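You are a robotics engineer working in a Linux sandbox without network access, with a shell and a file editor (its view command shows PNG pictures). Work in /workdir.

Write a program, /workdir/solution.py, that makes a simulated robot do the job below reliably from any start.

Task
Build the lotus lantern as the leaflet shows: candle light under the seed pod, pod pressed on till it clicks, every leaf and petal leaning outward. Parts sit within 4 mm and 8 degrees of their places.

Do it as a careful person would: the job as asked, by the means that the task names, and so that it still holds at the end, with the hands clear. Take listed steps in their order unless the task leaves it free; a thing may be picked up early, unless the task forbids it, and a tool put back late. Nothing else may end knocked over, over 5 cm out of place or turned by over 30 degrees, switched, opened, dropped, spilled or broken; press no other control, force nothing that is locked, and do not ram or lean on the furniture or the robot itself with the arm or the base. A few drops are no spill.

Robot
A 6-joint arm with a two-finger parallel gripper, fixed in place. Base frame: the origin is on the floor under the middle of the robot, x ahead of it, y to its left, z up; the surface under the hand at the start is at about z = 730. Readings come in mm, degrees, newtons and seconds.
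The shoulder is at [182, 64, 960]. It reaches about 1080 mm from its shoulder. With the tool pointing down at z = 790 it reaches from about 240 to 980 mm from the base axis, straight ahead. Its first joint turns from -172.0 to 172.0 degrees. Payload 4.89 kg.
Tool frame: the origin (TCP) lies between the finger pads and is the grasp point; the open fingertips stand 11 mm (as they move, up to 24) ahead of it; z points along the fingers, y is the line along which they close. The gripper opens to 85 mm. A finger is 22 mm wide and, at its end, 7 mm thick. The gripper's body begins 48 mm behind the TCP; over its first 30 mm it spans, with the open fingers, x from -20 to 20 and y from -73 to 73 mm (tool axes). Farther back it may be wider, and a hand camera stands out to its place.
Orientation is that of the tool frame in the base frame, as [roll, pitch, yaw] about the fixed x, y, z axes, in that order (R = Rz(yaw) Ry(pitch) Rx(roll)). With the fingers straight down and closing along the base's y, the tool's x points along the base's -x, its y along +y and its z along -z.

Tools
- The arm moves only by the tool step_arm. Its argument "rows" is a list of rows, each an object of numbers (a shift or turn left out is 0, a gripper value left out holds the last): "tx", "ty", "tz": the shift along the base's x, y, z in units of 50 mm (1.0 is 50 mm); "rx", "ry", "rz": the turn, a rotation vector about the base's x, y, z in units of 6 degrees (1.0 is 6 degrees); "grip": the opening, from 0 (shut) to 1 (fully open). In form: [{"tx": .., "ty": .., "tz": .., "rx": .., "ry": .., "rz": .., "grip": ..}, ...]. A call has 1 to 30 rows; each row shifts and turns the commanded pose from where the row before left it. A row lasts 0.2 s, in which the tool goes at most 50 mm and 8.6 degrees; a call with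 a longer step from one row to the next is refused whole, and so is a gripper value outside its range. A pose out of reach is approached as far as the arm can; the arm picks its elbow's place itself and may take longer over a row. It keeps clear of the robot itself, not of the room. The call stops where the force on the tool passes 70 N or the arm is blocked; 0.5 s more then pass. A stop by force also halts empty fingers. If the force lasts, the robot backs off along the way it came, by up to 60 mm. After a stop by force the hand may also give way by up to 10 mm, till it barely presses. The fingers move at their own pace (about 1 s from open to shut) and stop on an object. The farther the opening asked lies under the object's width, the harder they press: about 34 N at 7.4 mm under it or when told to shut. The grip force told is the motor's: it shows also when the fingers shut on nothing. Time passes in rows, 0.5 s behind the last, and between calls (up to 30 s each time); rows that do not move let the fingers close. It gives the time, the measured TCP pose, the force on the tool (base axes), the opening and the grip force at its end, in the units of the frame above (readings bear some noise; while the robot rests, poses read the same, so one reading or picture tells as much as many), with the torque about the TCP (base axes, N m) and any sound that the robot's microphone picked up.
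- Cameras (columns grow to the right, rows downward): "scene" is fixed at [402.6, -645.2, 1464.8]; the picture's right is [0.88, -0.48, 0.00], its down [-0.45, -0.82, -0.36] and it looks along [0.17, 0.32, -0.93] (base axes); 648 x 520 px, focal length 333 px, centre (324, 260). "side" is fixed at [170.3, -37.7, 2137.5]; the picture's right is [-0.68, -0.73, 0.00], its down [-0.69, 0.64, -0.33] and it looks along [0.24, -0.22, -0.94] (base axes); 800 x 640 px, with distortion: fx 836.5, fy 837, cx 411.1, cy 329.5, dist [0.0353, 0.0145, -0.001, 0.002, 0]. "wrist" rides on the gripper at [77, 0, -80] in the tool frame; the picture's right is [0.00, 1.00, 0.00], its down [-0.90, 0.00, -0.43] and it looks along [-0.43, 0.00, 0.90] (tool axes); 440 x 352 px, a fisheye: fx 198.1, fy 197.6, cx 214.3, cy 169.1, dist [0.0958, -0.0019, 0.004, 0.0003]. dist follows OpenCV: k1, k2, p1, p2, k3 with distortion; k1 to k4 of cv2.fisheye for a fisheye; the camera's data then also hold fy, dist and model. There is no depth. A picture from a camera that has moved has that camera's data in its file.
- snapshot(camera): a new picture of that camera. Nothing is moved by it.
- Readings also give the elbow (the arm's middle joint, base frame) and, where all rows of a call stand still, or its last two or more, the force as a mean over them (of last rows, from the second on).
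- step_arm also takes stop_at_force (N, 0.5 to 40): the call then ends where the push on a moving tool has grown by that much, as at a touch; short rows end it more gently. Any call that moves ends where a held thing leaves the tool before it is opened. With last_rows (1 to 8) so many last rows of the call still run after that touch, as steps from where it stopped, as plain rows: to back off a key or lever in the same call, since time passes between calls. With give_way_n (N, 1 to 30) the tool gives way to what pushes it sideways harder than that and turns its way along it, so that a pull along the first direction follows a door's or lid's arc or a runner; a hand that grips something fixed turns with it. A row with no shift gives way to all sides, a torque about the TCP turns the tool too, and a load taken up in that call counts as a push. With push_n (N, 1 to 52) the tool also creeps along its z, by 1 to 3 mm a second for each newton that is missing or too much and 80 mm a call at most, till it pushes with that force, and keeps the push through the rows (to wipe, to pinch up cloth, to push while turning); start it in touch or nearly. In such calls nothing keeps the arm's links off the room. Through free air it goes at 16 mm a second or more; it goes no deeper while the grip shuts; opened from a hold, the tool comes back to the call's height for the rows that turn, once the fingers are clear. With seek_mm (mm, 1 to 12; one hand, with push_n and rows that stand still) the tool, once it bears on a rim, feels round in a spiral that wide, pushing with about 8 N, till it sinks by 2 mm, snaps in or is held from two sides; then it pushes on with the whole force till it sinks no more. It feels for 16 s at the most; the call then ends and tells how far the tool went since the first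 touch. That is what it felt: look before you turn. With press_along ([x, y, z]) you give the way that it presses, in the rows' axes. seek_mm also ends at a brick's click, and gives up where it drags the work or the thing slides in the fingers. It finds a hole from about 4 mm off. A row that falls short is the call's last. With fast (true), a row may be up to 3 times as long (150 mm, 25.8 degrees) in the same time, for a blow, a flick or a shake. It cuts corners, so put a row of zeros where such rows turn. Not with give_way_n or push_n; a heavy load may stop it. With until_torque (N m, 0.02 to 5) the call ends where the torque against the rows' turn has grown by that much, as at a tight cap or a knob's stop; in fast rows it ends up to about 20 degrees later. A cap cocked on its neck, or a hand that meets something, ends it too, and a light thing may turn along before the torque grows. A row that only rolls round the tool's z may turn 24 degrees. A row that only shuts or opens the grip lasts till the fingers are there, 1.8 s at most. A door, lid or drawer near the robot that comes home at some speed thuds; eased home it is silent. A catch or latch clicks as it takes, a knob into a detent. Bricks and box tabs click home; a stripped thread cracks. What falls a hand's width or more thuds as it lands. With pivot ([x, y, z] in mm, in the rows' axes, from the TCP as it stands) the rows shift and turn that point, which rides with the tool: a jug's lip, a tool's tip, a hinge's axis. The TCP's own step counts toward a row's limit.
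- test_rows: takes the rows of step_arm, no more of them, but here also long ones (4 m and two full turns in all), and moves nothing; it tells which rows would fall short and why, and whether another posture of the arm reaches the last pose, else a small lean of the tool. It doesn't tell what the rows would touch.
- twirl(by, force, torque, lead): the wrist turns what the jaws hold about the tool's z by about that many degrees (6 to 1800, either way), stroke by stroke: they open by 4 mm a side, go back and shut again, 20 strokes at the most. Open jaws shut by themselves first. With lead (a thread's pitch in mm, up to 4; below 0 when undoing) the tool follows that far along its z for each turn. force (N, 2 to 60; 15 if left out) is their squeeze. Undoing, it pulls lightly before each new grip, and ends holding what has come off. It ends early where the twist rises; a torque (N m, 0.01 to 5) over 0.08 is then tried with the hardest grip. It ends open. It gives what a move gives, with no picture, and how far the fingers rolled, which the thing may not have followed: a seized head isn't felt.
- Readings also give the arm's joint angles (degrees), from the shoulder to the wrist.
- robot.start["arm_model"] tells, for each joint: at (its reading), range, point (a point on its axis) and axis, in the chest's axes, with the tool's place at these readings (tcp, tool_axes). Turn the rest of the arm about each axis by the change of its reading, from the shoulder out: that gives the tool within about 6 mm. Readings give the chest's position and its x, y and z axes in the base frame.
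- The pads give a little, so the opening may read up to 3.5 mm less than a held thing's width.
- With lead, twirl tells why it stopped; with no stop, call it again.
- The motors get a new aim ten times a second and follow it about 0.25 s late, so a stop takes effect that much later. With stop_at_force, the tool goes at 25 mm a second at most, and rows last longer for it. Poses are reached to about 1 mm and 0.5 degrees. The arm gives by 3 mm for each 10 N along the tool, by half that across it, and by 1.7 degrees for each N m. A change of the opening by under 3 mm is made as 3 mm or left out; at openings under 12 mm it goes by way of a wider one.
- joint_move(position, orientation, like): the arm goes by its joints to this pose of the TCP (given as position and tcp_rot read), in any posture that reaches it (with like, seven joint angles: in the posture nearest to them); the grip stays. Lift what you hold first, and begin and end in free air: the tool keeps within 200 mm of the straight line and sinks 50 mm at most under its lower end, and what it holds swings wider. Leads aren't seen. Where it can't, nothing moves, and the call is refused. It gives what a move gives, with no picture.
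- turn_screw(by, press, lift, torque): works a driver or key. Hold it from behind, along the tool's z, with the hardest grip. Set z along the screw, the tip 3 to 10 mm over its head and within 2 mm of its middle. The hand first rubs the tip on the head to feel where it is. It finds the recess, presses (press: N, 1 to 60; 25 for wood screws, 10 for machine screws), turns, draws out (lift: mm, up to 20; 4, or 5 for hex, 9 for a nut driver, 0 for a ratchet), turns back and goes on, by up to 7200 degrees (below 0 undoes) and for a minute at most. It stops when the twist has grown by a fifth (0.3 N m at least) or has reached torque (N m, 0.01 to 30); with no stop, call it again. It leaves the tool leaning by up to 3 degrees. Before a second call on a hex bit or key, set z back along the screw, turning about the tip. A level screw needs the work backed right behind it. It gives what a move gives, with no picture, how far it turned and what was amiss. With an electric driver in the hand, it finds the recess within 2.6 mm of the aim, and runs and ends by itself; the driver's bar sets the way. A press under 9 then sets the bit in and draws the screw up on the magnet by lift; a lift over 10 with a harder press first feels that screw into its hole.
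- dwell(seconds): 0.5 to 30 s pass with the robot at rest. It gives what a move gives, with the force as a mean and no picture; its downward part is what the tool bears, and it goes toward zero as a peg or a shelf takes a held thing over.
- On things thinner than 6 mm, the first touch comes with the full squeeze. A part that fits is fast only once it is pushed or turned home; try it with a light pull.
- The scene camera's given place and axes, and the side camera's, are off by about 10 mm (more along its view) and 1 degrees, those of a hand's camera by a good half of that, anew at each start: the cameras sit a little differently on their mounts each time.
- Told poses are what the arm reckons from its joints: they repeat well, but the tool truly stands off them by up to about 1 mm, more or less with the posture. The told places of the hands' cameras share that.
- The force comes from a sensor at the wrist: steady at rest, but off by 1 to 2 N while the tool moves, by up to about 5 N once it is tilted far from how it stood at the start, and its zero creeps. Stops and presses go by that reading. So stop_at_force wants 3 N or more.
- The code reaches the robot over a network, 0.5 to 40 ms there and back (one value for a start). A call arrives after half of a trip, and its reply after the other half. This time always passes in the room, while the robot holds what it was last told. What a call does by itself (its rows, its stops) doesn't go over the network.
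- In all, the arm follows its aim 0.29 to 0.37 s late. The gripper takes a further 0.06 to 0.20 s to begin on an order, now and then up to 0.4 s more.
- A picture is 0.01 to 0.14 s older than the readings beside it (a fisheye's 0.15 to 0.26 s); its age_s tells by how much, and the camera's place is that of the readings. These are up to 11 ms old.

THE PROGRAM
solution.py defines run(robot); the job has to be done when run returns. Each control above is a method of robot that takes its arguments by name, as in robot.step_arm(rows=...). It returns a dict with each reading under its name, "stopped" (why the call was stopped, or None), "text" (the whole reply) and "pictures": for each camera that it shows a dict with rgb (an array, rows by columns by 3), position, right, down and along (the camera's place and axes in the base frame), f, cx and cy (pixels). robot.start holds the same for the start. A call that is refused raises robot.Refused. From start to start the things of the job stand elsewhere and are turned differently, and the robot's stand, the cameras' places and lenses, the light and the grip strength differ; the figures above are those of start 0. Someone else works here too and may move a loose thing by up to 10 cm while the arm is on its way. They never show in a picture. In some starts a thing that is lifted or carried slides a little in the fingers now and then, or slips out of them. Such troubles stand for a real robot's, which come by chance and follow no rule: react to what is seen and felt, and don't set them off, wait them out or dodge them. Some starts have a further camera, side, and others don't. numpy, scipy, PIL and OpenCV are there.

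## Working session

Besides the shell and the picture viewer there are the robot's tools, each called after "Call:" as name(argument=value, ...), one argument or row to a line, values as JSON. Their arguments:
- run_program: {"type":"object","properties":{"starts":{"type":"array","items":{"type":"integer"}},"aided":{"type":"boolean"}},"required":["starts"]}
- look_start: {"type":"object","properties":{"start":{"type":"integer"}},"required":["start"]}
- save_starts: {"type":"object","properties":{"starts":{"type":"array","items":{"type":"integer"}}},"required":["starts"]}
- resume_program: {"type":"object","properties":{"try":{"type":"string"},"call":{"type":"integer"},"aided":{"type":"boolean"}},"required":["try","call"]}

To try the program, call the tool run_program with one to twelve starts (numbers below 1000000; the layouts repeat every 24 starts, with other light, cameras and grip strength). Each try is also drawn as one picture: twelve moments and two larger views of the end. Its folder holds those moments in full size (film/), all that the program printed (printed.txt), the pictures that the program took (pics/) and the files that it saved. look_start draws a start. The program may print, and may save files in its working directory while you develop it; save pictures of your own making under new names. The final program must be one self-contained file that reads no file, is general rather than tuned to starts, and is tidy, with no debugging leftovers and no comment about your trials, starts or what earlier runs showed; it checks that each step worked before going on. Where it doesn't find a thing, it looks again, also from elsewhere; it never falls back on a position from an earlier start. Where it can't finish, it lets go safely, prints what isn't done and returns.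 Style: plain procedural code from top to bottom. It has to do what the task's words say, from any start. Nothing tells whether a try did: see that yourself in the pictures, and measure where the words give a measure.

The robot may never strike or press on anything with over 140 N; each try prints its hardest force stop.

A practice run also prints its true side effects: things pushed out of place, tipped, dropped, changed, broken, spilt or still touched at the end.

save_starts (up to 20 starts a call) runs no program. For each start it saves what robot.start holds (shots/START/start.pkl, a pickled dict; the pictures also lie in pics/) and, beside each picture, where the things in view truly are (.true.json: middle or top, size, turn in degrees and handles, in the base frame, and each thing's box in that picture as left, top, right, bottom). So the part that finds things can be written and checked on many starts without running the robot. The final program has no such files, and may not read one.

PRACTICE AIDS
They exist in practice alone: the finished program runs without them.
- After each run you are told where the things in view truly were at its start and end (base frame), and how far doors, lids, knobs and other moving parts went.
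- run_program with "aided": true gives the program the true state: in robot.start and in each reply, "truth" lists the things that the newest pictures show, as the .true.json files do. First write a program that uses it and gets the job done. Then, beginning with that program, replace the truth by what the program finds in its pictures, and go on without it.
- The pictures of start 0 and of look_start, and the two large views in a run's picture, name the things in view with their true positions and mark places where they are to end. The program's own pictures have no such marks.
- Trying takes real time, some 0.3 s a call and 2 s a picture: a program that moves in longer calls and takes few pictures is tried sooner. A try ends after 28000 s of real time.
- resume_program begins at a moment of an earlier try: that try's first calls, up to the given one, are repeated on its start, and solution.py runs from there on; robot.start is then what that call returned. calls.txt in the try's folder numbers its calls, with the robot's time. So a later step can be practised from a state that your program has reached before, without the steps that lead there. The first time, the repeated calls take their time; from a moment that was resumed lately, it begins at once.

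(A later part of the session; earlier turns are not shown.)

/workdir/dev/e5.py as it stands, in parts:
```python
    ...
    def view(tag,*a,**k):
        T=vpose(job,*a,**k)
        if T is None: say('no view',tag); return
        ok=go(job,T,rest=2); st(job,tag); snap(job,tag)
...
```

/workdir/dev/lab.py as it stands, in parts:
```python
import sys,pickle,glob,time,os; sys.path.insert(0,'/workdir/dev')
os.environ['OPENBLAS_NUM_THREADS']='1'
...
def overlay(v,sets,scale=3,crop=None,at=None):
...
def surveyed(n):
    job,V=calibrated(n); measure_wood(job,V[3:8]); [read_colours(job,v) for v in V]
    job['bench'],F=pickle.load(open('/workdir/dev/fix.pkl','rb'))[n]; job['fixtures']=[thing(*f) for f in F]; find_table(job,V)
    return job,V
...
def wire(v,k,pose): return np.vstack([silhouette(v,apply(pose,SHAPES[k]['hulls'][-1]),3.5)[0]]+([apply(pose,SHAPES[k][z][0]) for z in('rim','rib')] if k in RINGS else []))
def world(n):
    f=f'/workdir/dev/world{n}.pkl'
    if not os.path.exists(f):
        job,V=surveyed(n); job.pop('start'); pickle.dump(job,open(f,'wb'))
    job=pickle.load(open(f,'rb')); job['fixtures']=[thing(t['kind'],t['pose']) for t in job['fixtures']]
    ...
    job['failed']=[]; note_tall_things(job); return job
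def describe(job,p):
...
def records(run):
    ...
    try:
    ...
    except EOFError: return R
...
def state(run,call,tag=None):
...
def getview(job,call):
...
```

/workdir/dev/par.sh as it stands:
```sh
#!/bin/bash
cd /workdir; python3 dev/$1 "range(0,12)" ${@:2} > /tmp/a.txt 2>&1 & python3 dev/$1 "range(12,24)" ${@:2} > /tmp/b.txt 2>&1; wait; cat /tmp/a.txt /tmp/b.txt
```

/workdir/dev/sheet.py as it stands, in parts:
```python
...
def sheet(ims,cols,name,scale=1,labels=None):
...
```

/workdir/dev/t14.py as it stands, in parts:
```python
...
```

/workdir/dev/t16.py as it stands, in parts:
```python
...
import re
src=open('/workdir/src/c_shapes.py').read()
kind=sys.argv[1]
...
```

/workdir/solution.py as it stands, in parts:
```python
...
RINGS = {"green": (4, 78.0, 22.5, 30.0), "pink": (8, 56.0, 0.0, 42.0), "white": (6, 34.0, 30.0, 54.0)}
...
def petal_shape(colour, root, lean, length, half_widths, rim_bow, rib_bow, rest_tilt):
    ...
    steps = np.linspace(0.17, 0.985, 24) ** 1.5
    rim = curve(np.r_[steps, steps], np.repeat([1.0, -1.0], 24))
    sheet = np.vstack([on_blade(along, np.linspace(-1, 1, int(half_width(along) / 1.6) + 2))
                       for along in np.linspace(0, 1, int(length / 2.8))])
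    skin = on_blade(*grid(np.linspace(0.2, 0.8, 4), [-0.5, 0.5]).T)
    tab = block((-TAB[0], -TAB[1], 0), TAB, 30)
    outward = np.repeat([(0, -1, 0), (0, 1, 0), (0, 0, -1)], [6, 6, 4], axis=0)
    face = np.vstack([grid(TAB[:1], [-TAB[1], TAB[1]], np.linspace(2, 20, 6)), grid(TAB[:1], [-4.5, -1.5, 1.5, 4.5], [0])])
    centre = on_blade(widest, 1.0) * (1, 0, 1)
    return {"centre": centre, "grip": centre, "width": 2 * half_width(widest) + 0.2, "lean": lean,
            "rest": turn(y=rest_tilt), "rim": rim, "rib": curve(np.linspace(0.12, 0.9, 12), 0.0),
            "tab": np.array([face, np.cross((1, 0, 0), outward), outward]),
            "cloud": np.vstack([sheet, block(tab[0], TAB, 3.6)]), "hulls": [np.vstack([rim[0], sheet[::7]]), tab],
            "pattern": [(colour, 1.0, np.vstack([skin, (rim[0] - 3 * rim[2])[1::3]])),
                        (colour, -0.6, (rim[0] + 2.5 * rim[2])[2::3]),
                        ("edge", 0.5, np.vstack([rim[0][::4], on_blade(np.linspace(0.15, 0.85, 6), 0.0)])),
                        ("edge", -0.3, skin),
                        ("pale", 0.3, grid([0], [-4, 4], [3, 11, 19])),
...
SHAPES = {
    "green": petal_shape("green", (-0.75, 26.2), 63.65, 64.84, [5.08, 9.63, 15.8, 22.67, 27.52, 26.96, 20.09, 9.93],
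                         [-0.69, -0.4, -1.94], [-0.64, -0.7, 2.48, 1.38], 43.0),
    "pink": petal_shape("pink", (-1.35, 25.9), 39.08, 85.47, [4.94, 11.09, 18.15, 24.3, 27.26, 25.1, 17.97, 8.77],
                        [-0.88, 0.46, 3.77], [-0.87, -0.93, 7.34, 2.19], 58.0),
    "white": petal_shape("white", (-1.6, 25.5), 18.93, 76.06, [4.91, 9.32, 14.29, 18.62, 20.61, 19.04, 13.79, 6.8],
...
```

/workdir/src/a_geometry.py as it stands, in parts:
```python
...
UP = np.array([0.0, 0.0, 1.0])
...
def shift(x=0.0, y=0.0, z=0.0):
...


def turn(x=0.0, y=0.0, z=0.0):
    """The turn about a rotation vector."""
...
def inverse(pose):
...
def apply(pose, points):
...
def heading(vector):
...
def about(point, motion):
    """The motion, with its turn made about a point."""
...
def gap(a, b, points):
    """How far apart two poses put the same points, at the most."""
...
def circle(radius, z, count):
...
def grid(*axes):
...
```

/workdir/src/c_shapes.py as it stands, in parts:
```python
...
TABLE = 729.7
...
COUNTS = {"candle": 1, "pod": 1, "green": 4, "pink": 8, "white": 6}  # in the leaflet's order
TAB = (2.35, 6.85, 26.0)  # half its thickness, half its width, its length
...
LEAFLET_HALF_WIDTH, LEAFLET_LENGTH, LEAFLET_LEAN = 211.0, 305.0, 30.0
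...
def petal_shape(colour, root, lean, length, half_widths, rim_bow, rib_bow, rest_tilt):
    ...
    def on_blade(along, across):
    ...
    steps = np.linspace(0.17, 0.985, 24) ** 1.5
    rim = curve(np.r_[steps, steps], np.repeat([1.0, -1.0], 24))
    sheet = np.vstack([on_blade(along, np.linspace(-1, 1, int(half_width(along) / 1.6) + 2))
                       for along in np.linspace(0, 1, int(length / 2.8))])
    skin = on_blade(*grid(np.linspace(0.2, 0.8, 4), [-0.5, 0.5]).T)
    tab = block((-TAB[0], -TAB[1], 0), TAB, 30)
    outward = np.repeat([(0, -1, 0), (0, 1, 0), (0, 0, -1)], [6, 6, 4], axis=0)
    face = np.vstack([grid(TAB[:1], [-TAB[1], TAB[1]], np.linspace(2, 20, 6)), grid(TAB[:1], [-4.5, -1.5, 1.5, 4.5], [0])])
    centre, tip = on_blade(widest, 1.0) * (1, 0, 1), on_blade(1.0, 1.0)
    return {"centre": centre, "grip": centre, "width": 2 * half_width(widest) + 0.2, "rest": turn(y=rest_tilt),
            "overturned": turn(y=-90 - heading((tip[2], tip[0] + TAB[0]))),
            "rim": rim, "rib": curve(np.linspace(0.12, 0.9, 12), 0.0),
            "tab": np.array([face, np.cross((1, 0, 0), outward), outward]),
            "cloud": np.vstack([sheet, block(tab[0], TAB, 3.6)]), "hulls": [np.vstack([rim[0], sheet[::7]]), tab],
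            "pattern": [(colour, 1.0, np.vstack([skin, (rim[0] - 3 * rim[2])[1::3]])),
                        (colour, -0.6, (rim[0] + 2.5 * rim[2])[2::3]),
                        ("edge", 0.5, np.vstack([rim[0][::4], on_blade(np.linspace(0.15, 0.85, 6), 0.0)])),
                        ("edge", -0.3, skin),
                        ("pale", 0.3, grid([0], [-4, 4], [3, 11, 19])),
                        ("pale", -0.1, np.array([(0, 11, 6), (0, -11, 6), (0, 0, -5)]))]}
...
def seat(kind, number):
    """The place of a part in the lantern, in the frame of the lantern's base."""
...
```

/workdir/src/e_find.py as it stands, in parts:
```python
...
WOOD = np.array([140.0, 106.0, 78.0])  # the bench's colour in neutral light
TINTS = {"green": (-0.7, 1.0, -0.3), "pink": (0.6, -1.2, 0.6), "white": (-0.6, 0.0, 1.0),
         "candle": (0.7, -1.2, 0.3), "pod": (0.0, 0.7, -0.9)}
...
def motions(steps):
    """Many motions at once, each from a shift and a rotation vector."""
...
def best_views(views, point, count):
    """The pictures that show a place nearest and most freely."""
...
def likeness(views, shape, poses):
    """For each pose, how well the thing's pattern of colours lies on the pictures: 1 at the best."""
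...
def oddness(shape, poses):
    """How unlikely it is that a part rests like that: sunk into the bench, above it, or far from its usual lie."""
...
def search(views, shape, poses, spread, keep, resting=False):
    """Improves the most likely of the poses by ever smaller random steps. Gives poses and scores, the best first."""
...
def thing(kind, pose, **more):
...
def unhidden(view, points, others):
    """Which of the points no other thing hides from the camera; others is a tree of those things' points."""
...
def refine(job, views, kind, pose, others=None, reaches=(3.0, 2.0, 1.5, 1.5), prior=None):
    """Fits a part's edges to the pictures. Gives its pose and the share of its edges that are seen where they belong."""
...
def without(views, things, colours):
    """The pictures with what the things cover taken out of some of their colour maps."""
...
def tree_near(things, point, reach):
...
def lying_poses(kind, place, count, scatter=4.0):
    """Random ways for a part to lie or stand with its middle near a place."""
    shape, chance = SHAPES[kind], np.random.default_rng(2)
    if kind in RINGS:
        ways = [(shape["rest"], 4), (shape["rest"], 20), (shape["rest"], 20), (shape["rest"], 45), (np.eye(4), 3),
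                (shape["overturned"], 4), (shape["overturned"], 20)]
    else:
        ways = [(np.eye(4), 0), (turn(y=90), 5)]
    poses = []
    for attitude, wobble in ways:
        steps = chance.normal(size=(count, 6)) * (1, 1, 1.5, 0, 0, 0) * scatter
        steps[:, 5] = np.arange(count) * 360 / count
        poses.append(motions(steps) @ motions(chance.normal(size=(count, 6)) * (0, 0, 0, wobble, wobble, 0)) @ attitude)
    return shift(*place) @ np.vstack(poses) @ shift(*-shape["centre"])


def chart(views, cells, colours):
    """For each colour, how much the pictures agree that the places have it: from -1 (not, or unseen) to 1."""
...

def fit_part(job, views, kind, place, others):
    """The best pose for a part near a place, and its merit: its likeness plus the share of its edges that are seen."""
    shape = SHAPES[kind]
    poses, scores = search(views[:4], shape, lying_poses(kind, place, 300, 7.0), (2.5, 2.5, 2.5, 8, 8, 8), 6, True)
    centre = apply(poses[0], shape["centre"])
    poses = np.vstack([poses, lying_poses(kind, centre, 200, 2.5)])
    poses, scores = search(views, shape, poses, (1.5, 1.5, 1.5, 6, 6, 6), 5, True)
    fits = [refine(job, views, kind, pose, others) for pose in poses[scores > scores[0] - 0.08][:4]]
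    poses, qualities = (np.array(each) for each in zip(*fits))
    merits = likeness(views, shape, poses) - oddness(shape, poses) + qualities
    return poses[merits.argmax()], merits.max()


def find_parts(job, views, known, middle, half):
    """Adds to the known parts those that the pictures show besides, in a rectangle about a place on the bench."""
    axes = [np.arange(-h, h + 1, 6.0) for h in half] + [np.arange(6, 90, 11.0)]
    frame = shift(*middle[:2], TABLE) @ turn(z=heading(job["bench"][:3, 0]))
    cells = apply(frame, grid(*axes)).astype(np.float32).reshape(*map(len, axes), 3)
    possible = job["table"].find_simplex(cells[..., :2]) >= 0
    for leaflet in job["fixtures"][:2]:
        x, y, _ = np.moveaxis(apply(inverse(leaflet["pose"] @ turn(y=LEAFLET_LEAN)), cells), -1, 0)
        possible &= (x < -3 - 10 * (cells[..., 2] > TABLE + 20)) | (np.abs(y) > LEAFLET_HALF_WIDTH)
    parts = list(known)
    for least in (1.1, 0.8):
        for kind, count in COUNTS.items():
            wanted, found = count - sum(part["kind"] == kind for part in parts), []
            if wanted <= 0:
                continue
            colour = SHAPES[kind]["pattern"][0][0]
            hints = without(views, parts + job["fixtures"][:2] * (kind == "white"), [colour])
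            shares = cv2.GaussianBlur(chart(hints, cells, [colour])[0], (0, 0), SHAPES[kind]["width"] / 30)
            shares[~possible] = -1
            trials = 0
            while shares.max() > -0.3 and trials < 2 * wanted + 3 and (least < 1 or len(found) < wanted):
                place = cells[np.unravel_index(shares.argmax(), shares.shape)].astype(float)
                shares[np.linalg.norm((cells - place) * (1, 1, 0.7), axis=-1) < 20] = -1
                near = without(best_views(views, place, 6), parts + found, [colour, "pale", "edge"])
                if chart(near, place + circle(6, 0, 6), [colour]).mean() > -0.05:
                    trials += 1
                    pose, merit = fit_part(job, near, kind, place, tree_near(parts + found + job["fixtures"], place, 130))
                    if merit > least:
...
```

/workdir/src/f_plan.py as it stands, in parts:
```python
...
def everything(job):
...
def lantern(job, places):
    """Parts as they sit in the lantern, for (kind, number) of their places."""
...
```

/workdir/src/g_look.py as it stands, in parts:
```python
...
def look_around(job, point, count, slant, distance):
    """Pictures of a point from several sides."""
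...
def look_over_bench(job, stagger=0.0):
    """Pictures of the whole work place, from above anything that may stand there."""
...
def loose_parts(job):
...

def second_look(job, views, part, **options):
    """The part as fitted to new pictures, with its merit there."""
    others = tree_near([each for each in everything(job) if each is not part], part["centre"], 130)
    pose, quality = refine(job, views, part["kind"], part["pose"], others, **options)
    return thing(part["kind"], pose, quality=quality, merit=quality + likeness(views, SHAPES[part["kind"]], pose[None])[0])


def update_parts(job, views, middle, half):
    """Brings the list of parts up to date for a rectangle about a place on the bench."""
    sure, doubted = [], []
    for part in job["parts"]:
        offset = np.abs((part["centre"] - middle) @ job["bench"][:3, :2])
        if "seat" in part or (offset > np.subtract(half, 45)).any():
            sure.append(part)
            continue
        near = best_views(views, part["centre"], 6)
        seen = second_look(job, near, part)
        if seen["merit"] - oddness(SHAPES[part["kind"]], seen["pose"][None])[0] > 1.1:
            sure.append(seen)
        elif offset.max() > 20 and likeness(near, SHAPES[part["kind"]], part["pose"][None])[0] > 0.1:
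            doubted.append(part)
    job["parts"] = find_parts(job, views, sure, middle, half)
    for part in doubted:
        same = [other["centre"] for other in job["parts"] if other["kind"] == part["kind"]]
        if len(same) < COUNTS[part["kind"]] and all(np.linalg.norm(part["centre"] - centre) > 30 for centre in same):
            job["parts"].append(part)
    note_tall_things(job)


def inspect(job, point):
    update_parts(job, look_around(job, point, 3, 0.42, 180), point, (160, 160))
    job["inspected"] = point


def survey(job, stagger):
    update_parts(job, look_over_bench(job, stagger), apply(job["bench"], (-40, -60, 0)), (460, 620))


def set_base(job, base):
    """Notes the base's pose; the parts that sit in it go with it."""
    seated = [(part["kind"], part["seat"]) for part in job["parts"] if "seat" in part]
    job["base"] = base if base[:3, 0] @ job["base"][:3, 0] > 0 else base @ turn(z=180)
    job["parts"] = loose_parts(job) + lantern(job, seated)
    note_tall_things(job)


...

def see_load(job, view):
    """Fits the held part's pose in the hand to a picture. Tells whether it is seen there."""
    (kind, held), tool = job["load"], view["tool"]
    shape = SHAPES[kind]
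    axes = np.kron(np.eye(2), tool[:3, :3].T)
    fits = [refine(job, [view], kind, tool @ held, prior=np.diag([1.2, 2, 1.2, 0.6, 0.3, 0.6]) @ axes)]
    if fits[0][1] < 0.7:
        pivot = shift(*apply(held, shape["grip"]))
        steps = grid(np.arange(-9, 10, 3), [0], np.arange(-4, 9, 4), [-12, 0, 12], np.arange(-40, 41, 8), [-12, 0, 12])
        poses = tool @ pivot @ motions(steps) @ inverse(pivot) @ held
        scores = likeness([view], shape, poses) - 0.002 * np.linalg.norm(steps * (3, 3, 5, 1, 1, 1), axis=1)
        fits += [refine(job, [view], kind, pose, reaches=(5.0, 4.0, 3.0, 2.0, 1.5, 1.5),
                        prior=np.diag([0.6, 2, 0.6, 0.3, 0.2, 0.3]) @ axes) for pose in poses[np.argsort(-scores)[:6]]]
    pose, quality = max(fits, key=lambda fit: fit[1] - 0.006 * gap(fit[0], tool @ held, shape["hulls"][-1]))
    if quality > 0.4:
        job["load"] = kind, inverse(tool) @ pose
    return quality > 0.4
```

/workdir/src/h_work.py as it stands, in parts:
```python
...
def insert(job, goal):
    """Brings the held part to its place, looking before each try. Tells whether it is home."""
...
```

View /workdir/start0/pics/000_scene.png

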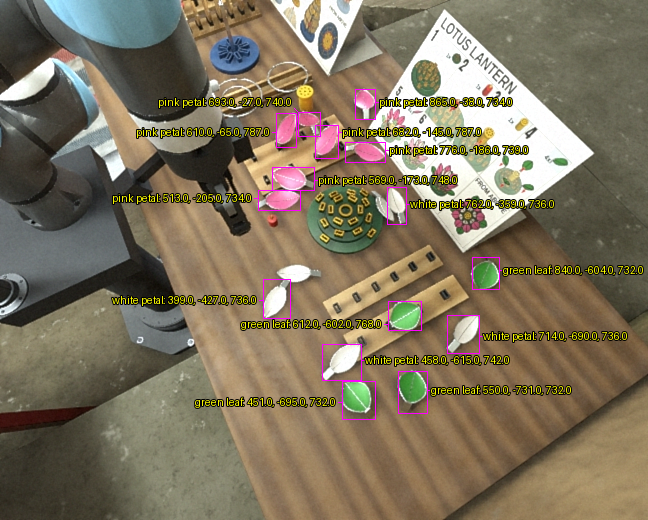

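```bash
cd /workdir; python3 dev/brief.py runs/009_start1 runs/009_start0 | cut -c1-220 | head -230
```

```text
== runs/009_start1
   ok: caF
80 108 TASK pod(36,342,z27 r617 t0) fit c0.7 w45 o60 lean3 t-3 m1.49 cpu11
88 120 take True q0.83 [0.2 0.6 -0.] w 44.4
98 136 press False 11.1:0 8.9:0 8.2:0 8.1:3 8.1:5
107 146 press False 10.7:-0 9.7:-0 7.8:0 7.8:3 7.7:5
116 156 press False 10.5:0 9.1:-0 8.4:-0 7.9:1 7.9:5
126 168 press False 10.9:0 10.0:0 7.9:0 7.1:1 7.1:3 7.0:7
135 178 press False 11.0:0 9.7:0 8.2:1 8.1:3 8.1:5
144 189 press False 11.0:-0 9.9:-0 7.8:-0 7.7:2 7.6:5
153 199 press False 10.5:-0 9.5:0 8.5:0 7.6:2 7.6:5
163 211 press False 10.4:-0 9.4:0 8.1:0 7.1:0 6.7:2 6.7:5
172 221 press False 11.1:0 9.3:0 8.3:0 7.8:2 7.8:5
181 231 press False 10.5:0 9.6:0 8.7:0 7.4:2 7.3:5
190 242 press False 10.6:-0 9.6:-0 8.5:-0 8.1:2 8.1:5
199 252 press False 10.5:-0 9.3:-0 8.3:0 7.5:2 7.4:5
207 264 PUT (0.0, 59.4) pod(-344,-64,z29 r450 t0)
207 264 FIT False pod (0, 59.4)
213 270 TASK pod(-344,-64,z27 r451 t0) fit c0.7 w45 o60 lean3 t4 m1.30 cpu14
221 283 take True q0.74 [0.5 -0.6 -0.] w 44.8
230 296 press False 10.8:-0 9.7:0 8.3:2 8.3:5
249 318 !! ['heard: snap'] [-0.9, -1.5, 9.6] 44.8
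250 319 press True 10.6:0 9.5:0 8.3:0 8.2:3 5.0:4 3.1:0 1.9:0 0.3:0 -1.0:0 -1.9:0 -2.7:2 -2.9:5 -3.1:7 -3.2:9 -4.2:10 -4.2:5
252 323 FIT True pod (0, 59.8)
268 342 TASK pink(55,165,z19 r654 t47) carry c1.8 w14 o29 lean5 t52 m1.65 cpu19
276 356 load q0.44/0.45 [-1.8 0.1 0.9] [0.1 1.7 -0.3]
276 356 take True q0.96 [0.4 0. -0.] w 14.0
278 361 load q0.56/0.56 [0.7 -0.5 -0.6] [-0.5 -0.8 0.6]
280 364 !! stopped in row 4: FORCEo [] [0.9, 0.1, 2.0] 14.0
282 367 PUT (0.0, 29.0) pink(-16,392,z9 r569 t58)
   ok: whC
326 425 TASK pink(-79,135,z10 r534 t59) carry c7.2 w55 o70 lean48 t11 m1.79 cpu25
333 440 take False q0.99 [0.1 -0.4 0.] w 14.0
339 447 TASK pink(-79,136,z11 r533 t59) carry c5.4 w14 o17 lean18 t52 m1.80 cpu25
347 458 load q0.39/0.44 [2.4 -0.2 0.4] [0.1 -0.6 1.8]
347 458 take True q0.94 [0.3 0.4 -0.] w 14.0
349 463 load q0.54/0.56 [-2.5 0.6 -0.5] [0.3 0.7 -0.5]
351 466 !! stopped in row 4: FORCEo [] [-0.5, -0.4, 1.9] 14.0
353 470 PUT (0.0, 29.0) pink(-151,375,z9 r432 t58)
   ok: whC whC grF grF grF whC grF piC piF piF piF piF piC piF
813 1136 TASK pink(111,230,z19 r697 t48) carry c4.0 w14 o24 lean6 t52 m1.83 cpu61
821 1152 load q0.59/0.59 [0.3 -0.8 -0.] [-0.7 -0.3 0.4]
821 1152 take True q0.98 [0.2 0.4 -0.] w 14.0
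823 1155 load q0.44/0.44 [-0. -0. 0.] [0. 0. 0.]
825 1158 !! stopped in row 3: FORCEo [] [1.3, -2.0, 2.5] 14.0
827 1162 PUT (0.0, 29.0) pink(112,383,z9 r695 t58)
833 1169 parts 20 new ['pink(124,372,z10 r707 t58) 1.73'] gone ['pink(114,382,z33 r698 t58)']
833 1169 TASK pink(124,372,z10 r707 t58) carry c1.7 w14 o29 lean13 t60 m1.73 cpu62
841 1181 load q0.21/0.29 [0. 0. 0.] [0. 0. 0.]
845 1190 take False q0.99 [-0.3 0.2 -0.] w 14.0
851 1196 TASK pink(123,371,z9 r706 t58) carry c2.1 w14 o29 lean8 t60T m1.89 cpu63
860 1213 take True q0.97 [-0.4 -0.1 0.] w 14.0
864 1217 !! stopped in row 4: FORCEo [] [-0.1, -0.1, 0.6] 14.0
866 1221 PUT (0.0, 29.0) pink(112,383,z9 r695 t58)
872 1230 parts 20 new [] gone ['pink(112,384,z18 r696 t58)']
872 1230 TASK pink(114,377,z10 r697 t59) carry c2.1 w14 o29 lean14 t60T m1.68 cpu65
880 1243 take True q0.94 [0. 0. -0.] w 14.0
884 1248 !! stopped in row 4: FORCEo [] [0.4, 0.3, 0.6] 14.0
886 1252 PUT (0.0, 29.0) pink(112,383,z9 r695 t58)
892 1261 parts 20 new [] gone ['pink(112,383,z16 r696 t57)']
   ok: piC piC piC piC piC piF piF piF whF
1146 1641 TASK white(-105,-215,z18 r715 t72) fit c8.0 w41 o56 lean20 t52T m1.71 cpu81
1154 1653 take True q0.92 [-0.3 -0.1 0.] w 40.8
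1156 1657 load q0.63/0.82 [2.2 -0.7 -0.9] [-0.2 -3.4 0.9]
1162 1665 press False 14.9:-0 13.6:0 13.1:4
1171 1675 press False 15.2:-0 13.1:-0 12.1:1 11.5:2 10.5:4
1189 1696 press True 15.1:0 13.5:1 12.2:1 11.3:1 9.2:1 7.3:1 4.3:1 2.0:1 0.6:1 -0.3:1 -1.6:3 -2.8:4 -2.9:5 -2.9:4 aside [-0.4 0.]
1191 1699 FIT True white (3, 46.8)
   ok: whF whF whF whF
1345 1920 END cpu90
== runs/009_start0
   ok: caF poF piC piC whC grF grF grC grF grF piF piF piF piF piF piF
595 857 TASK pink(-225,292,z8 r346 t57) fit c5.3 w55 o70 lean45 t11 m1.77 cpu64
602 870 !! stopped in row 5: LOST [] [-1.4, -0.4, 0.3] 42.0
604 875 !! stopped in row 16: FORCE [] [-1.5, -0.6, 1.7] 0.0
606 879 take False q0.95 [-0. -0.3 0.] w 54.8
612 887 parts 20 new ['pink(-244,273,z8 r329 t58) 1.63'] gone ['pink(-225,292,z8 r346 t57)']
   ok: piF piF whF
724 1048 TASK white(-237,-101,z7 r545 t71) fit c3.7 w41 o56 lean43 t27 m1.75 cpu72
732 1064 take True q0.92 [0.1 0.2 0.] w 40.8
736 1070 load q0.62/0.62 [2.5 0.9 -0.4] [0.7 -2.3 -0.4]
740 1075 press False 14.6:0 13.7:1 13.6:5
743 1078 load q0.69/0.70 [1.1 -0.2 -1.2] [-0.4 -1. -0.6]
748 1084 press False 14.7:0 13.7:1 12.6:1 12.5:5
751 1086 load q0.57/0.57 [-1.1 -0.7 0.5] [-0.6 1.1 0.2]
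768 1107 press True 15.1:-0 14.1:-0 12.2:-0 11.4:0 10.4:1 7.9:0 6.0:0 3.3:0 2.2:-0 0.4:0 -0.8:0 -1.8:0 -2.8:1 -2.8:5 -3.0:6 -2.9:5 aside [0. -0.1]
770 1111 FIT True white (4, 55.8)
   ok: whF
810 1168 TASK white(90,-357,z5 r953 t72) carry c5.4 w41 o56 lean36 t108T m1.86 cpu75
818 1181 take True q0.83 [-0. -0.2 -0.] w 40.4
819 1187 !! stopped in row 28: LOST ['heard: thud'] [-1.1, 0.9, 0.3] 0.0
821 1191 PUT (0.0, 55.4) white(-231,-320,z6 r732 t72)
827 1198 parts 20 new ['white(-155,-287,z9 r744 t70) 1.06'] gone []
   ok: whF
867 1256 TASK white(-155,-285,z8 r742 t73) carry c14.1 w41 o56 lean43 t108 m1.19 cpu80
874 1272 take False q0.64 [-0.2 0.3 -0.] w 2.4
880 1279 parts 20 new ['white(-162,-290,z8 r742 t108) 1.50'] gone ['white(-155,-285,z8 r742 t73)']
880 1279 SURVEY ['white(97,-24,z12 r755 t70)', 'white(-162,-290,z8 r742 t108)']
904 1308 parts 20 new ['white(-41,567,z31 r579 t70) 0.80'] gone ['white(97,-24,z12 r755 t70)']
910 1318 parts 19 new [] gone ['white(-41,567,z31 r579 t70)']
910 1318 SURVEY ['white(-162,-290,z7 r742 t108)']
934 1349 parts 20 new ['white(-8,557,z37 r605 t74) 0.90'] gone []
934 1349 TASK white(-8,557,z37 r605 t74) fit c8.8 w41 o56 lean53 t-19 m0.90 cpu92
936 1358 take False q0.12 [0. -0. 0.] w 2.4
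943 1371 parts 20 new ['white(29,611,z20 r661 t66) 0.81'] gone ['white(-8,557,z37 r605 t74)']
949 1381 parts 20 new ['white(-8,595,z21 r619 t61) 0.82'] gone ['white(29,611,z20 r661 t66)']
949 1381 SURVEY ['white(-162,-290,z8 r742 t108)', 'white(-8,595,z21 r619 t61)']
973 1412 SURVEY ['white(-162,-290,z7 r742 t108)', 'white(-8,595,z21 r619 t61)']
997 1440 SURVEY ['white(-162,-289,z8 r742 t108)', 'white(-8,595,z21 r619 t61)']
1021 1468 END cpu101
```

```bash
cd /workdir && grep -l "seek_mm\|push_n" dev/*.py; grep -h "seek\|felt\|first touch" runs/00[3-6]*/printed.txt runs/00[3-6]*/out.txt 2>/dev/null | cut -c1-250 | head; rm -f dev/world*.pkl; time dev/par.sh t14.py
```

```text
dev/e3.py
0 t 5.7 [1, 1, 4, 8, 6] weak []
1 t 5.1 [1, 1, 4, 8, 6] weak []
2 t 4.5 [1, 1, 4, 8, 6] weak []
3 t 5.1 [1, 1, 4, 8, 6] weak [('pink', 1.12)]
4 t 5.3 [1, 1, 4, 8, 6] weak []
5 t 4.7 [1, 1, 4, 8, 6] weak []
6 t 5.0 [1, 1, 4, 8, 6] weak [('pink', 1.11)]
7 t 4.9 [1, 1, 4, 8, 6] weak []
8 t 5.4 [1, 1, 4, 8, 6] weak [('white', 1.12)]
9 t 8.2 [1, 1, 4, 8, 5] weak []
10 t 4.8 [1, 1, 4, 8, 6] weak []
11 t 7.3 [1, 1, 4, 8, 6] weak [('white', 1.12)]
12 t 5.9 [1, 1, 4, 8, 6] weak []
13 t 4.8 [1, 1, 4, 8, 6] weak []
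14 t 4.4 [1, 1, 4, 8, 6] weak []
15 t 9.5 [1, 1, 4, 8, 6] weak []
16 t 5.3 [1, 1, 4, 8, 6] weak []
17 t 5.2 [1, 1, 4, 8, 6] weak [('pink', 1.1)]
18 t 5.0 [1, 1, 4, 8, 6] weak []
19 t 4.8 [1, 1, 4, 8, 6] weak []
20 t 4.2 [1, 1, 4, 8, 6] weak []
21 t 4.9 [1, 1, 4, 8, 6] weak []
22 t 5.5 [1, 1, 4, 8, 6] weak [('white', 1.11)]
23 t 6.6 [1, 1, 4, 8, 6] weak [('pink', 1.1)]
real	1m10.107s
user	2m18.347s
sys	0m0.727s
```

```bash
cd /workdir && grep -n "seek_mm\|push_n" dev/e3.py; cat > dev/t28.py <<'E'
from lab import *
for n in eval(sys.argv[1]):
    job=world(n)
    for p in job['parts']:
        if p['kind'] in RINGS:
            up=p['pose'][2,:3]@SHAPES[p['kind']]['rest'][2,:3]
            if up<0.85 and p['pose'][2,2]<.95: print(n,describe(job,p),'tilt %.0f'%np.degrees(np.arctan2(-p['pose'][2,0],p['pose'][2,2])),'m%.2f'%p['merit'])
E
dev/par.sh t28.py; cat > dev/t29.py <<'E'
from lab import *
n=9; job,V=surveyed(n); job['parts']=world(n)['parts']
print([describe(job,p) for p in job['parts'] if p['kind']=='white'], [ (t['name'],t['centre']) for t in job['truth'] if 'white' in t['name']])
sheet([overlay(v,[(wire(v,p['kind'],p['pose']),(0,0,255)) for p in job['parts'] if p['kind']=='white'],1) for v in V[8:]],4,'v/a.png',1,list(range(12)))
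E
python3 dev/t29.py
```

```text
54:        if a.p[2]>811: r=robot.step_arm(rows=[{'tx':0}]*3,push_n=8,seek_mm=3); print(r['text']); a.last=r
0 white(97,-24,z13 r755 roll-31) tilt 67 m1.48
4 white(-192,-53,z6 r541 roll0) tilt -109 m1.39
19 white(57,-87,z16 r838 roll33) tilt 64 m1.29
['white(118,52,z6 r788 roll0)', 'white(-213,-214,z6 r680 roll-1)', 'white(23,-126,z6 r789 roll-1)', 'white(161,-320,z6 r1017 roll1)', 'white(160,-136,z8 r908 roll-2)'] [('white petal', [472.0, -540.0, 736.0]), ('white petal', [805.0, -278.0, 736.0]), ('white petal', [844.0, -657.0, 736.0]), ('white petal', [711.0, -457.0, 736.0])]
```

View /workdir/v/a.png

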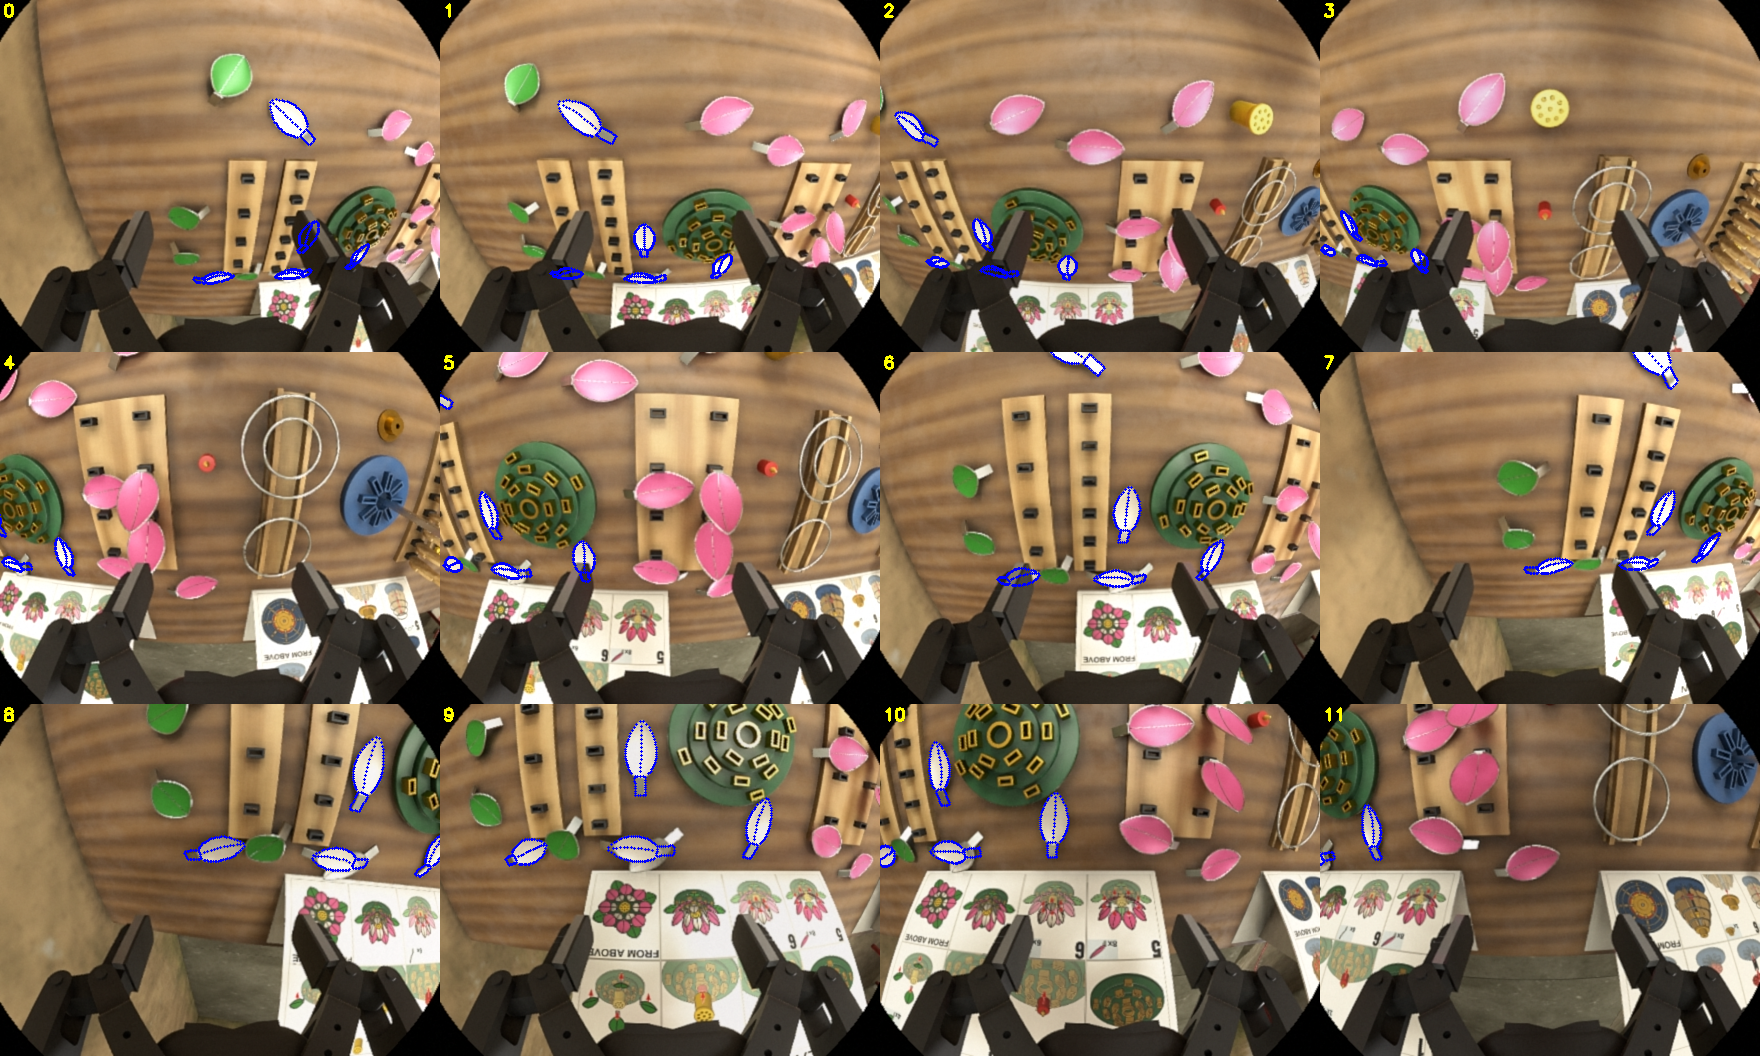

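```bash
cd /workdir && cat > /tmp/ed1.py <<'E'
import re
def sub(f, a, b, n=1):
    s=open(f).read(); assert s.count(a)>=1, (f,a); assert n==0 or s.count(a)==n,(f,a,s.count(a)); open(f,'w').write(s.replace(a,b))
def cut(f, start, end, new):
    s=open(f).read(); i=s.index(start); j=s.index(end,i+1) if end else len(s); open(f,'w').write(s[:i]+new+s[j:])
E
cp /tmp/ed1.py dev/ed.py; cat > /tmp/e.py <<'E'
import sys; sys.path.insert(0,'/workdir/dev')
from ed import *
f='src/c_shapes.py'
sub(f,'''    centre, tip = on_blade(widest, 1.0) * (1, 0, 1), on_blade(1.0, 1.0)
''','''    centre = on_blade(widest, 1.0) * (1, 0, 1)
''')
sub(f,'''            "overturned": turn(y=-90 - heading((tip[2], tip[0] + TAB[0]))),
''','''            "overturned": turn(y=-90 - lean), "flip": about(centre, turn(*180 * blade[:3, 2])),
''')
f='src/e_find.py'
sub(f,'''(shape["overturned"], 4), (shape["overturned"], 20)]''','''(shape["overturned"], 4), (shape["overturned"], 35)]''')
cut(f,'def fit_part','',r'''def fit_part(job, views, kind, place, others):
    """The best pose for a part near a place, and its merit: its likeness plus the share of its edges that are seen."""
    shape = SHAPES[kind]
    poses, scores = search(views[:4], shape, lying_poses(kind, place, 300, 7.0), (2.5, 2.5, 2.5, 8, 8, 8), 6, True)
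    centre = apply(poses[0], shape["centre"])
    poses = np.vstack([poses, lying_poses(kind, centre, 200, 2.5)])
    poses, scores = search(views, shape, poses, (1.5, 1.5, 1.5, 6, 6, 6), 5, True)
    fits = [refine(job, views, kind, pose, others) for pose in poses[scores > scores[0] - 0.08][:4]]
    if kind in RINGS:
        fits.append(refine(job, views, kind, max(fits, key=lambda fit: fit[1])[0] @ shape["flip"], others))
    poses, qualities = (np.array(each) for each in zip(*fits))
    merits = likeness(views, shape, poses) - oddness(shape, poses) + qualities
    return poses[merits.argmax()], merits.max()


def find_parts(job, views, known, middle, half, least):
    """Adds to the known parts those that show with the least merit, in a rectangle about a place on the bench."""
    parts = list(known)
    if len(parts) == sum(COUNTS.values()):
        return parts
    axes = [np.arange(-h, h + 1, 6.0) for h in half] + [np.r_[6:80:11, 88:140:16]]
    frame = shift(*middle[:2], TABLE) @ turn(z=heading(job["bench"][:3, 0]))
    cells = apply(frame, grid(*axes)).astype(np.float32).reshape(*map(len, axes), 3)
    possible = job["table"].find_simplex(cells[..., :2]) >= 0
    for leaflet in job["fixtures"][:2]:
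        x, y, _ = np.moveaxis(apply(inverse(leaflet["pose"] @ turn(y=LEAFLET_LEAN)), cells), -1, 0)
        possible &= (x < -3 - 10 * (cells[..., 2] > TABLE + 20)) | (np.abs(y) > LEAFLET_HALF_WIDTH)
    possible &= (cells[..., 2] < TABLE + 90) | (np.linalg.norm(cells[..., :2] - job["base"][:2, 3], axis=-1) < 150)
    for kind, count in COUNTS.items():
        wanted, found = count - sum(part["kind"] == kind for part in parts), []
        if wanted <= 0:
            continue
        colour = SHAPES[kind]["pattern"][0][0]
        hints = without(views, parts + job["fixtures"][:2] * (kind == "white"), [colour])
        shares = cv2.GaussianBlur(chart(hints, cells, [colour])[0], (0, 0), SHAPES[kind]["width"] / 30)
        shares[~possible] = -1
        trials = 0
        while shares.max() > -0.3 and trials < 2 * wanted + 3 and sum(part["merit"] > SURE for part in found) < wanted:
            place = cells[np.unravel_index(shares.argmax(), shares.shape)].astype(float)
            shares[np.linalg.norm((cells - place) * (1, 1, 0.7), axis=-1) < 20] = -1
            near = without(best_views(views, place, 6), parts + found, [colour, "pale", "edge"])
            if chart(near, place + circle(6, 0, 6), [colour]).mean() > -0.05:
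                trials += 1
                pose, merit = fit_part(job, near, kind, place, tree_near(parts + found + job["fixtures"], place, 130))
                if merit > least:
                    found.append(thing(kind, pose, merit=merit))
        parts += sorted(found, key=lambda part: -part["merit"])[:wanted]
    return parts
''')
sub(f,'''TINTS = {''','''SURE, LIKELY = 1.1, 0.8  # merits with which a part counts as found
TINTS = {''')

f='src/g_look.py'
cut(f,'def second_look','def set_base',r'''def second_look(job, views, part, **options):
    """The part as fitted to new pictures, with its merit there and the share of it that nothing hides."""
    shape = SHAPES[part["kind"]]
    others = tree_near([each for each in everything(job) if each is not part], part["centre"], 130)
    pose, quality = refine(job, views, part["kind"], part["pose"], others, **options)
    shown = np.mean([unhidden(view, apply(part["pose"], shape["hulls"][0][::5]), others) for view in views])
    merit = quality + likeness(views, shape, pose[None])[0] - oddness(shape, pose[None])[0]
    return thing(part["kind"], pose, quality=quality, merit=merit, shown=shown)


def free_seats(job, kind):
    taken = [part.get("seat") for part in job["parts"] if part["kind"] == kind]
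    return [number for number in range(COUNTS[kind]) if number not in taken]


def sits_right(job, part, number):
    """Whether a part is within the allowed distance and angle of a place in the lantern."""
    off = inverse(job["base"] @ seat(part["kind"], number)) @ part["pose"]
    outward = part["kind"] not in RINGS or off[0, 0] > 0.9
    return outward and np.linalg.norm(apply(off, 12 * UP) - 12 * UP) < 3.8 and off[2, 2] > np.cos(np.radians(7.8))


def update_parts(job, views, middle, half):
    """Brings the list of parts up to date for a rectangle about a place on the bench."""
    sure, doubted = [], []
    for part in job["parts"]:
        offset = np.abs((part["centre"] - middle) @ job["bench"][:3, :2])
        if "seat" in part or (offset > np.subtract(half, 45)).any():
            sure.append(part)
            continue
        near, aside = best_views(views, part["centre"], 6), offset.max() > 20
        seen = second_look(job, near, part)
        if seen["merit"] > SURE - 0.1:
            (sure if seen["merit"] > (SURE if aside else SURE + 0.25) else doubted).append(seen)
        elif seen["shown"] < 0.5 or (aside and likeness(near, SHAPES[part["kind"]], part["pose"][None])[0] > 0.1):
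            doubted.append(part)
    parts = find_parts(job, views, sure, middle, half, SURE)
    for part in doubted:
        same = [other["centre"] for other in parts if other["kind"] == part["kind"]]
        if len(same) < COUNTS[part["kind"]] and all(np.linalg.norm(part["centre"] - centre) > 25 for centre in same):
            parts.append(part)
    job["parts"] = find_parts(job, views, parts, middle, half, LIKELY)
    for part in loose_parts(job):
        for number in free_seats(job, part["kind"]):
            if part["kind"] != "pod" and sits_right(job, part, number):
                part["seat"] = number
    set_base(job, job["base"])


def inspect(job, point):
    update_parts(job, look_around(job, point, 3, 0.42, 180), point, (160, 160))
    job["inspected"] = point


def survey(job, stagger):
    update_parts(job, look_over_bench(job, stagger), apply(job["bench"], (-40, -60, 0)), (460, 620))
    if len(job["parts"]) < sum(COUNTS.values()):
        middle = job["base"][:3, 3] + 50 * UP
        update_parts(job, look_around(job, middle, 5, 0.7, 230), middle, (200, 200))


''')
cut(f,'def see_load','',r'''def see_load(job, view, margin=0.0):
    """Fits the held part's pose in the hand to a picture, if that beats the known pose by the margin. Gives the quality."""
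    (kind, held), tool = job["load"], view["tool"]
    shape, known = SHAPES[kind], tool @ held
    others = tree_near(job["parts"], known[:3, 3], 130)
    prior = np.diag([1.2, 2, 1.2] + ([0.6, 0.3, 0.6] if kind in RINGS else [5, 2, 5])) @ np.kron(np.eye(2), tool[:3, :3].T)
    kept = refine(job, [view], kind, known, others, (1.5,), 8 * prior)[1]
    fits = [refine(job, [view], kind, known, others, prior=prior)]
    if fits[0][1] < 0.7:
        pivot = shift(*apply(held, shape["grip"]))
        steps = grid(np.arange(-9, 10, 3), [0], np.arange(-4, 9, 4), [-12, 0, 12], np.arange(-40, 41, 8), [-12, 0, 12])
        poses = tool @ pivot @ motions(steps) @ inverse(pivot) @ held
        scores = likeness([view], shape, poses) - 0.002 * np.linalg.norm(steps * (3, 3, 5, 1, 1, 1), axis=1)
        fits += [refine(job, [view], kind, pose, others, (5.0, 4.0, 3.0, 2.0, 1.5, 1.5), 0.6 * prior)
                 for pose in poses[np.argsort(-scores)[:6]]]
    pose, quality = max(fits, key=lambda fit: fit[1] - 0.006 * gap(fit[0], known, shape["hulls"][-1]))
    if quality > 0.4 and (not margin or quality > kept + margin):
        job["load"] = kind, inverse(tool) @ pose
    return max(quality, kept)
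''')
E
python3 /tmp/e.py && cat > dev/t30.py <<'E'
from lab import *
import lab
# replay in-hand estimates: lift estimate, then what later pictures say
for run in sys.argv[2:]:
  R=records(run); held=None
  for r in R:
    if r['tag']=='task': held=None; purpose=r['plan']['purpose']; line=''
    if r['tag']=='load' and purpose=='fit' and r['load'][0] in sys.argv[1]:
        job=state(run,r['call'],'load'); v=getview(job,r['call']); k=r['load'][0]
        first=held is None; held=r['prior'] if first else held; job['load']=(k,held)
        loc={}
        def tr(f,e,a):
            if f.f_code.co_name=='see_load': loc['f']=f; sys.settrace(None)
        sys.settrace(tr); see_load(job,v); l=loc['f'].f_locals
        d=inverse(held)@job['load'][1]
        if first: held=job['load'][1]; print('\n',run[-1],r['call'],k,end=': '); n=0
        n+=1
        if n<5: print('k%.2f q%.2f (%.1f %.1f %.1f) |'%(l['kept'],l['quality'],*d[:3,3]),end=' ')
E
python3 dev/t30.py white,pod,candle 009_start0 009_start1 009_start2
```

```text
 0 54 candle: k0.69 q0.75 (0.3 -0.2 0.0) | k0.77 q0.77 (0.1 -0.1 -0.2) | k0.68 q0.69 (0.1 0.0 -0.1) | 
 0 88 pod: k0.41 q0.95 (0.7 0.3 1.0) | k0.83 q0.86 (0.0 -0.1 0.2) | k0.87 q0.86 (0.1 0.1 0.3) | 
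 0 698 white: k0.51 q0.93 (0.1 0.4 0.1) | k0.69 q0.71 (0.4 -0.3 -0.0) | k0.80 q0.80 (0.2 -0.2 0.0) | 
 0 732 white: k0.30 q0.94 (0.2 0.3 -0.3) | k0.81 q0.80 (0.3 0.2 0.1) | k0.72 q0.71 (0.2 0.2 -0.0) | k0.73 q0.79 (0.1 0.4 -0.1) | 
 0 784 white: k0.56 q0.92 (-0.1 0.4 -0.1) | k0.70 q0.74 (-0.2 -0.4 0.2) | k0.63 q0.71 (-0.3 -0.1 0.0) | 
 0 841 white: k0.75 q0.77 (-0.4 0.3 0.1) | k0.82 q0.80 (-0.0 0.1 0.0) | k0.81 q0.81 (0.3 -0.1 -0.1) | 
 1 54 candle: k0.59 q0.76 (2.0 -0.5 -0.5) | k0.77 q0.76 (-0.2 -0.1 -0.0) | k0.76 q0.77 (-0.2 -0.1 -0.0) | 
 1 88 pod: k0.47 q0.81 (0.4 -0.2 0.8) | k0.88 q0.93 (-0.2 -0.0 0.4) | k0.89 q0.95 (0.1 -0.2 0.2) | k0.92 q0.87 (-0.1 -0.2 0.3) | 
 1 221 pod: k0.49 q0.87 (0.7 -0.1 0.9) | k0.93 q0.92 (-0.0 -0.1 0.1) | k0.89 q0.89 (-0.4 0.0 0.3) | k0.85 q0.84 (-0.4 0.0 0.3) | 
 1 1120 white: k0.64 q0.91 (-1.2 -0.6 0.5) | k0.58 q0.77 (1.3 -0.3 0.0) | k0.71 q0.76 (0.8 -0.3 -0.0) | 
 1 1154 white: k0.65 q0.83 (0.4 -0.4 -0.0) | k0.68 q0.82 (2.2 -0.7 -1.0) | k0.70 q0.89 (2.3 -0.4 -1.0) | k0.79 q0.85 (0.9 -0.5 0.1) | 
 1 1205 white: k0.69 q0.81 (-0.2 -0.0 0.1) | k0.74 q0.82 (0.7 0.1 -0.2) | k0.74 q0.75 (0.7 0.3 -0.3) | 
 1 1241 white: k0.73 q0.81 (0.1 0.3 -0.3) | k0.86 q0.87 (0.1 0.1 0.1) | k0.76 q0.77 (-0.4 0.2 0.1) | 
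 1 1277 white: k0.78 q0.89 (-0.5 -0.2 -0.3) | k0.79 q0.80 (-0.1 0.0 0.1) | k0.65 q0.79 (1.4 0.6 -0.3) | 
 1 1312 white: k0.75 q0.92 (-0.3 -0.7 0.2) | k0.56 q0.62 (3.0 0.1 -1.8) | k0.46 q0.59 (-1.5 0.6 -6.2) | 
 2 54 candle: k0.61 q0.70 (0.4 -0.1 0.0) | k0.66 q0.79 (1.0 -0.2 -0.8) | k0.61 q0.67 (-0.1 -0.1 -0.2) | 
 2 88 pod: k0.82 q0.94 (0.4 0.1 0.5) | k0.85 q0.88 (0.1 0.1 0.1) | k0.88 q0.86 (0.1 0.2 -0.0) | k0.66 q0.74 (-0.9 -0.0 -0.2) | 
 2 257 pod: k0.60 q0.94 (0.5 -0.1 0.8) | k0.85 q0.89 (-0.1 -0.1 -0.2) | k0.83 q0.78 (-0.0 0.0 -0.1) | k0.83 q0.86 (-0.2 0.1 -0.1) | 
 2 1455 white: k0.51 q0.80 (0.4 0.5 -0.5) | k0.37 q0.84 (3.7 0.4 0.4) | k0.29 q0.66 (2.9 0.2 0.6) | 
 2 1510 white: k0.41 q0.88 (1.7 0.5 -0.7) | k0.77 q0.78 (-1.5 0.6 0.7) | k0.80 q0.74 (-0.2 0.7 0.1) | k0.77 q0.76 (0.5 0.5 0.0) | 
 2 1561 white: k0.48 q0.64 (0.8 0.1 1.0) | k0.60 q0.76 (-3.9 -0.6 2.9) | k0.42 q0.76 (2.2 -0.5 3.1) | k0.54 q0.80 (-1.1 -0.8 3.9) | 
 2 1613 white: k0.55 q0.74 (-1.7 -0.1 -4.4) | k0.65 q0.79 (1.2 -0.1 -0.5) | k0.53 q0.87 (0.7 0.4 -9.2) | 
 2 1693 white: k0.63 q0.74 (-0.8 0.6 0.1) | k0.72 q0.82 (0.3 0.4 -0.1) | k0.73 q0.78 (0.6 0.1 -0.1) | 
```

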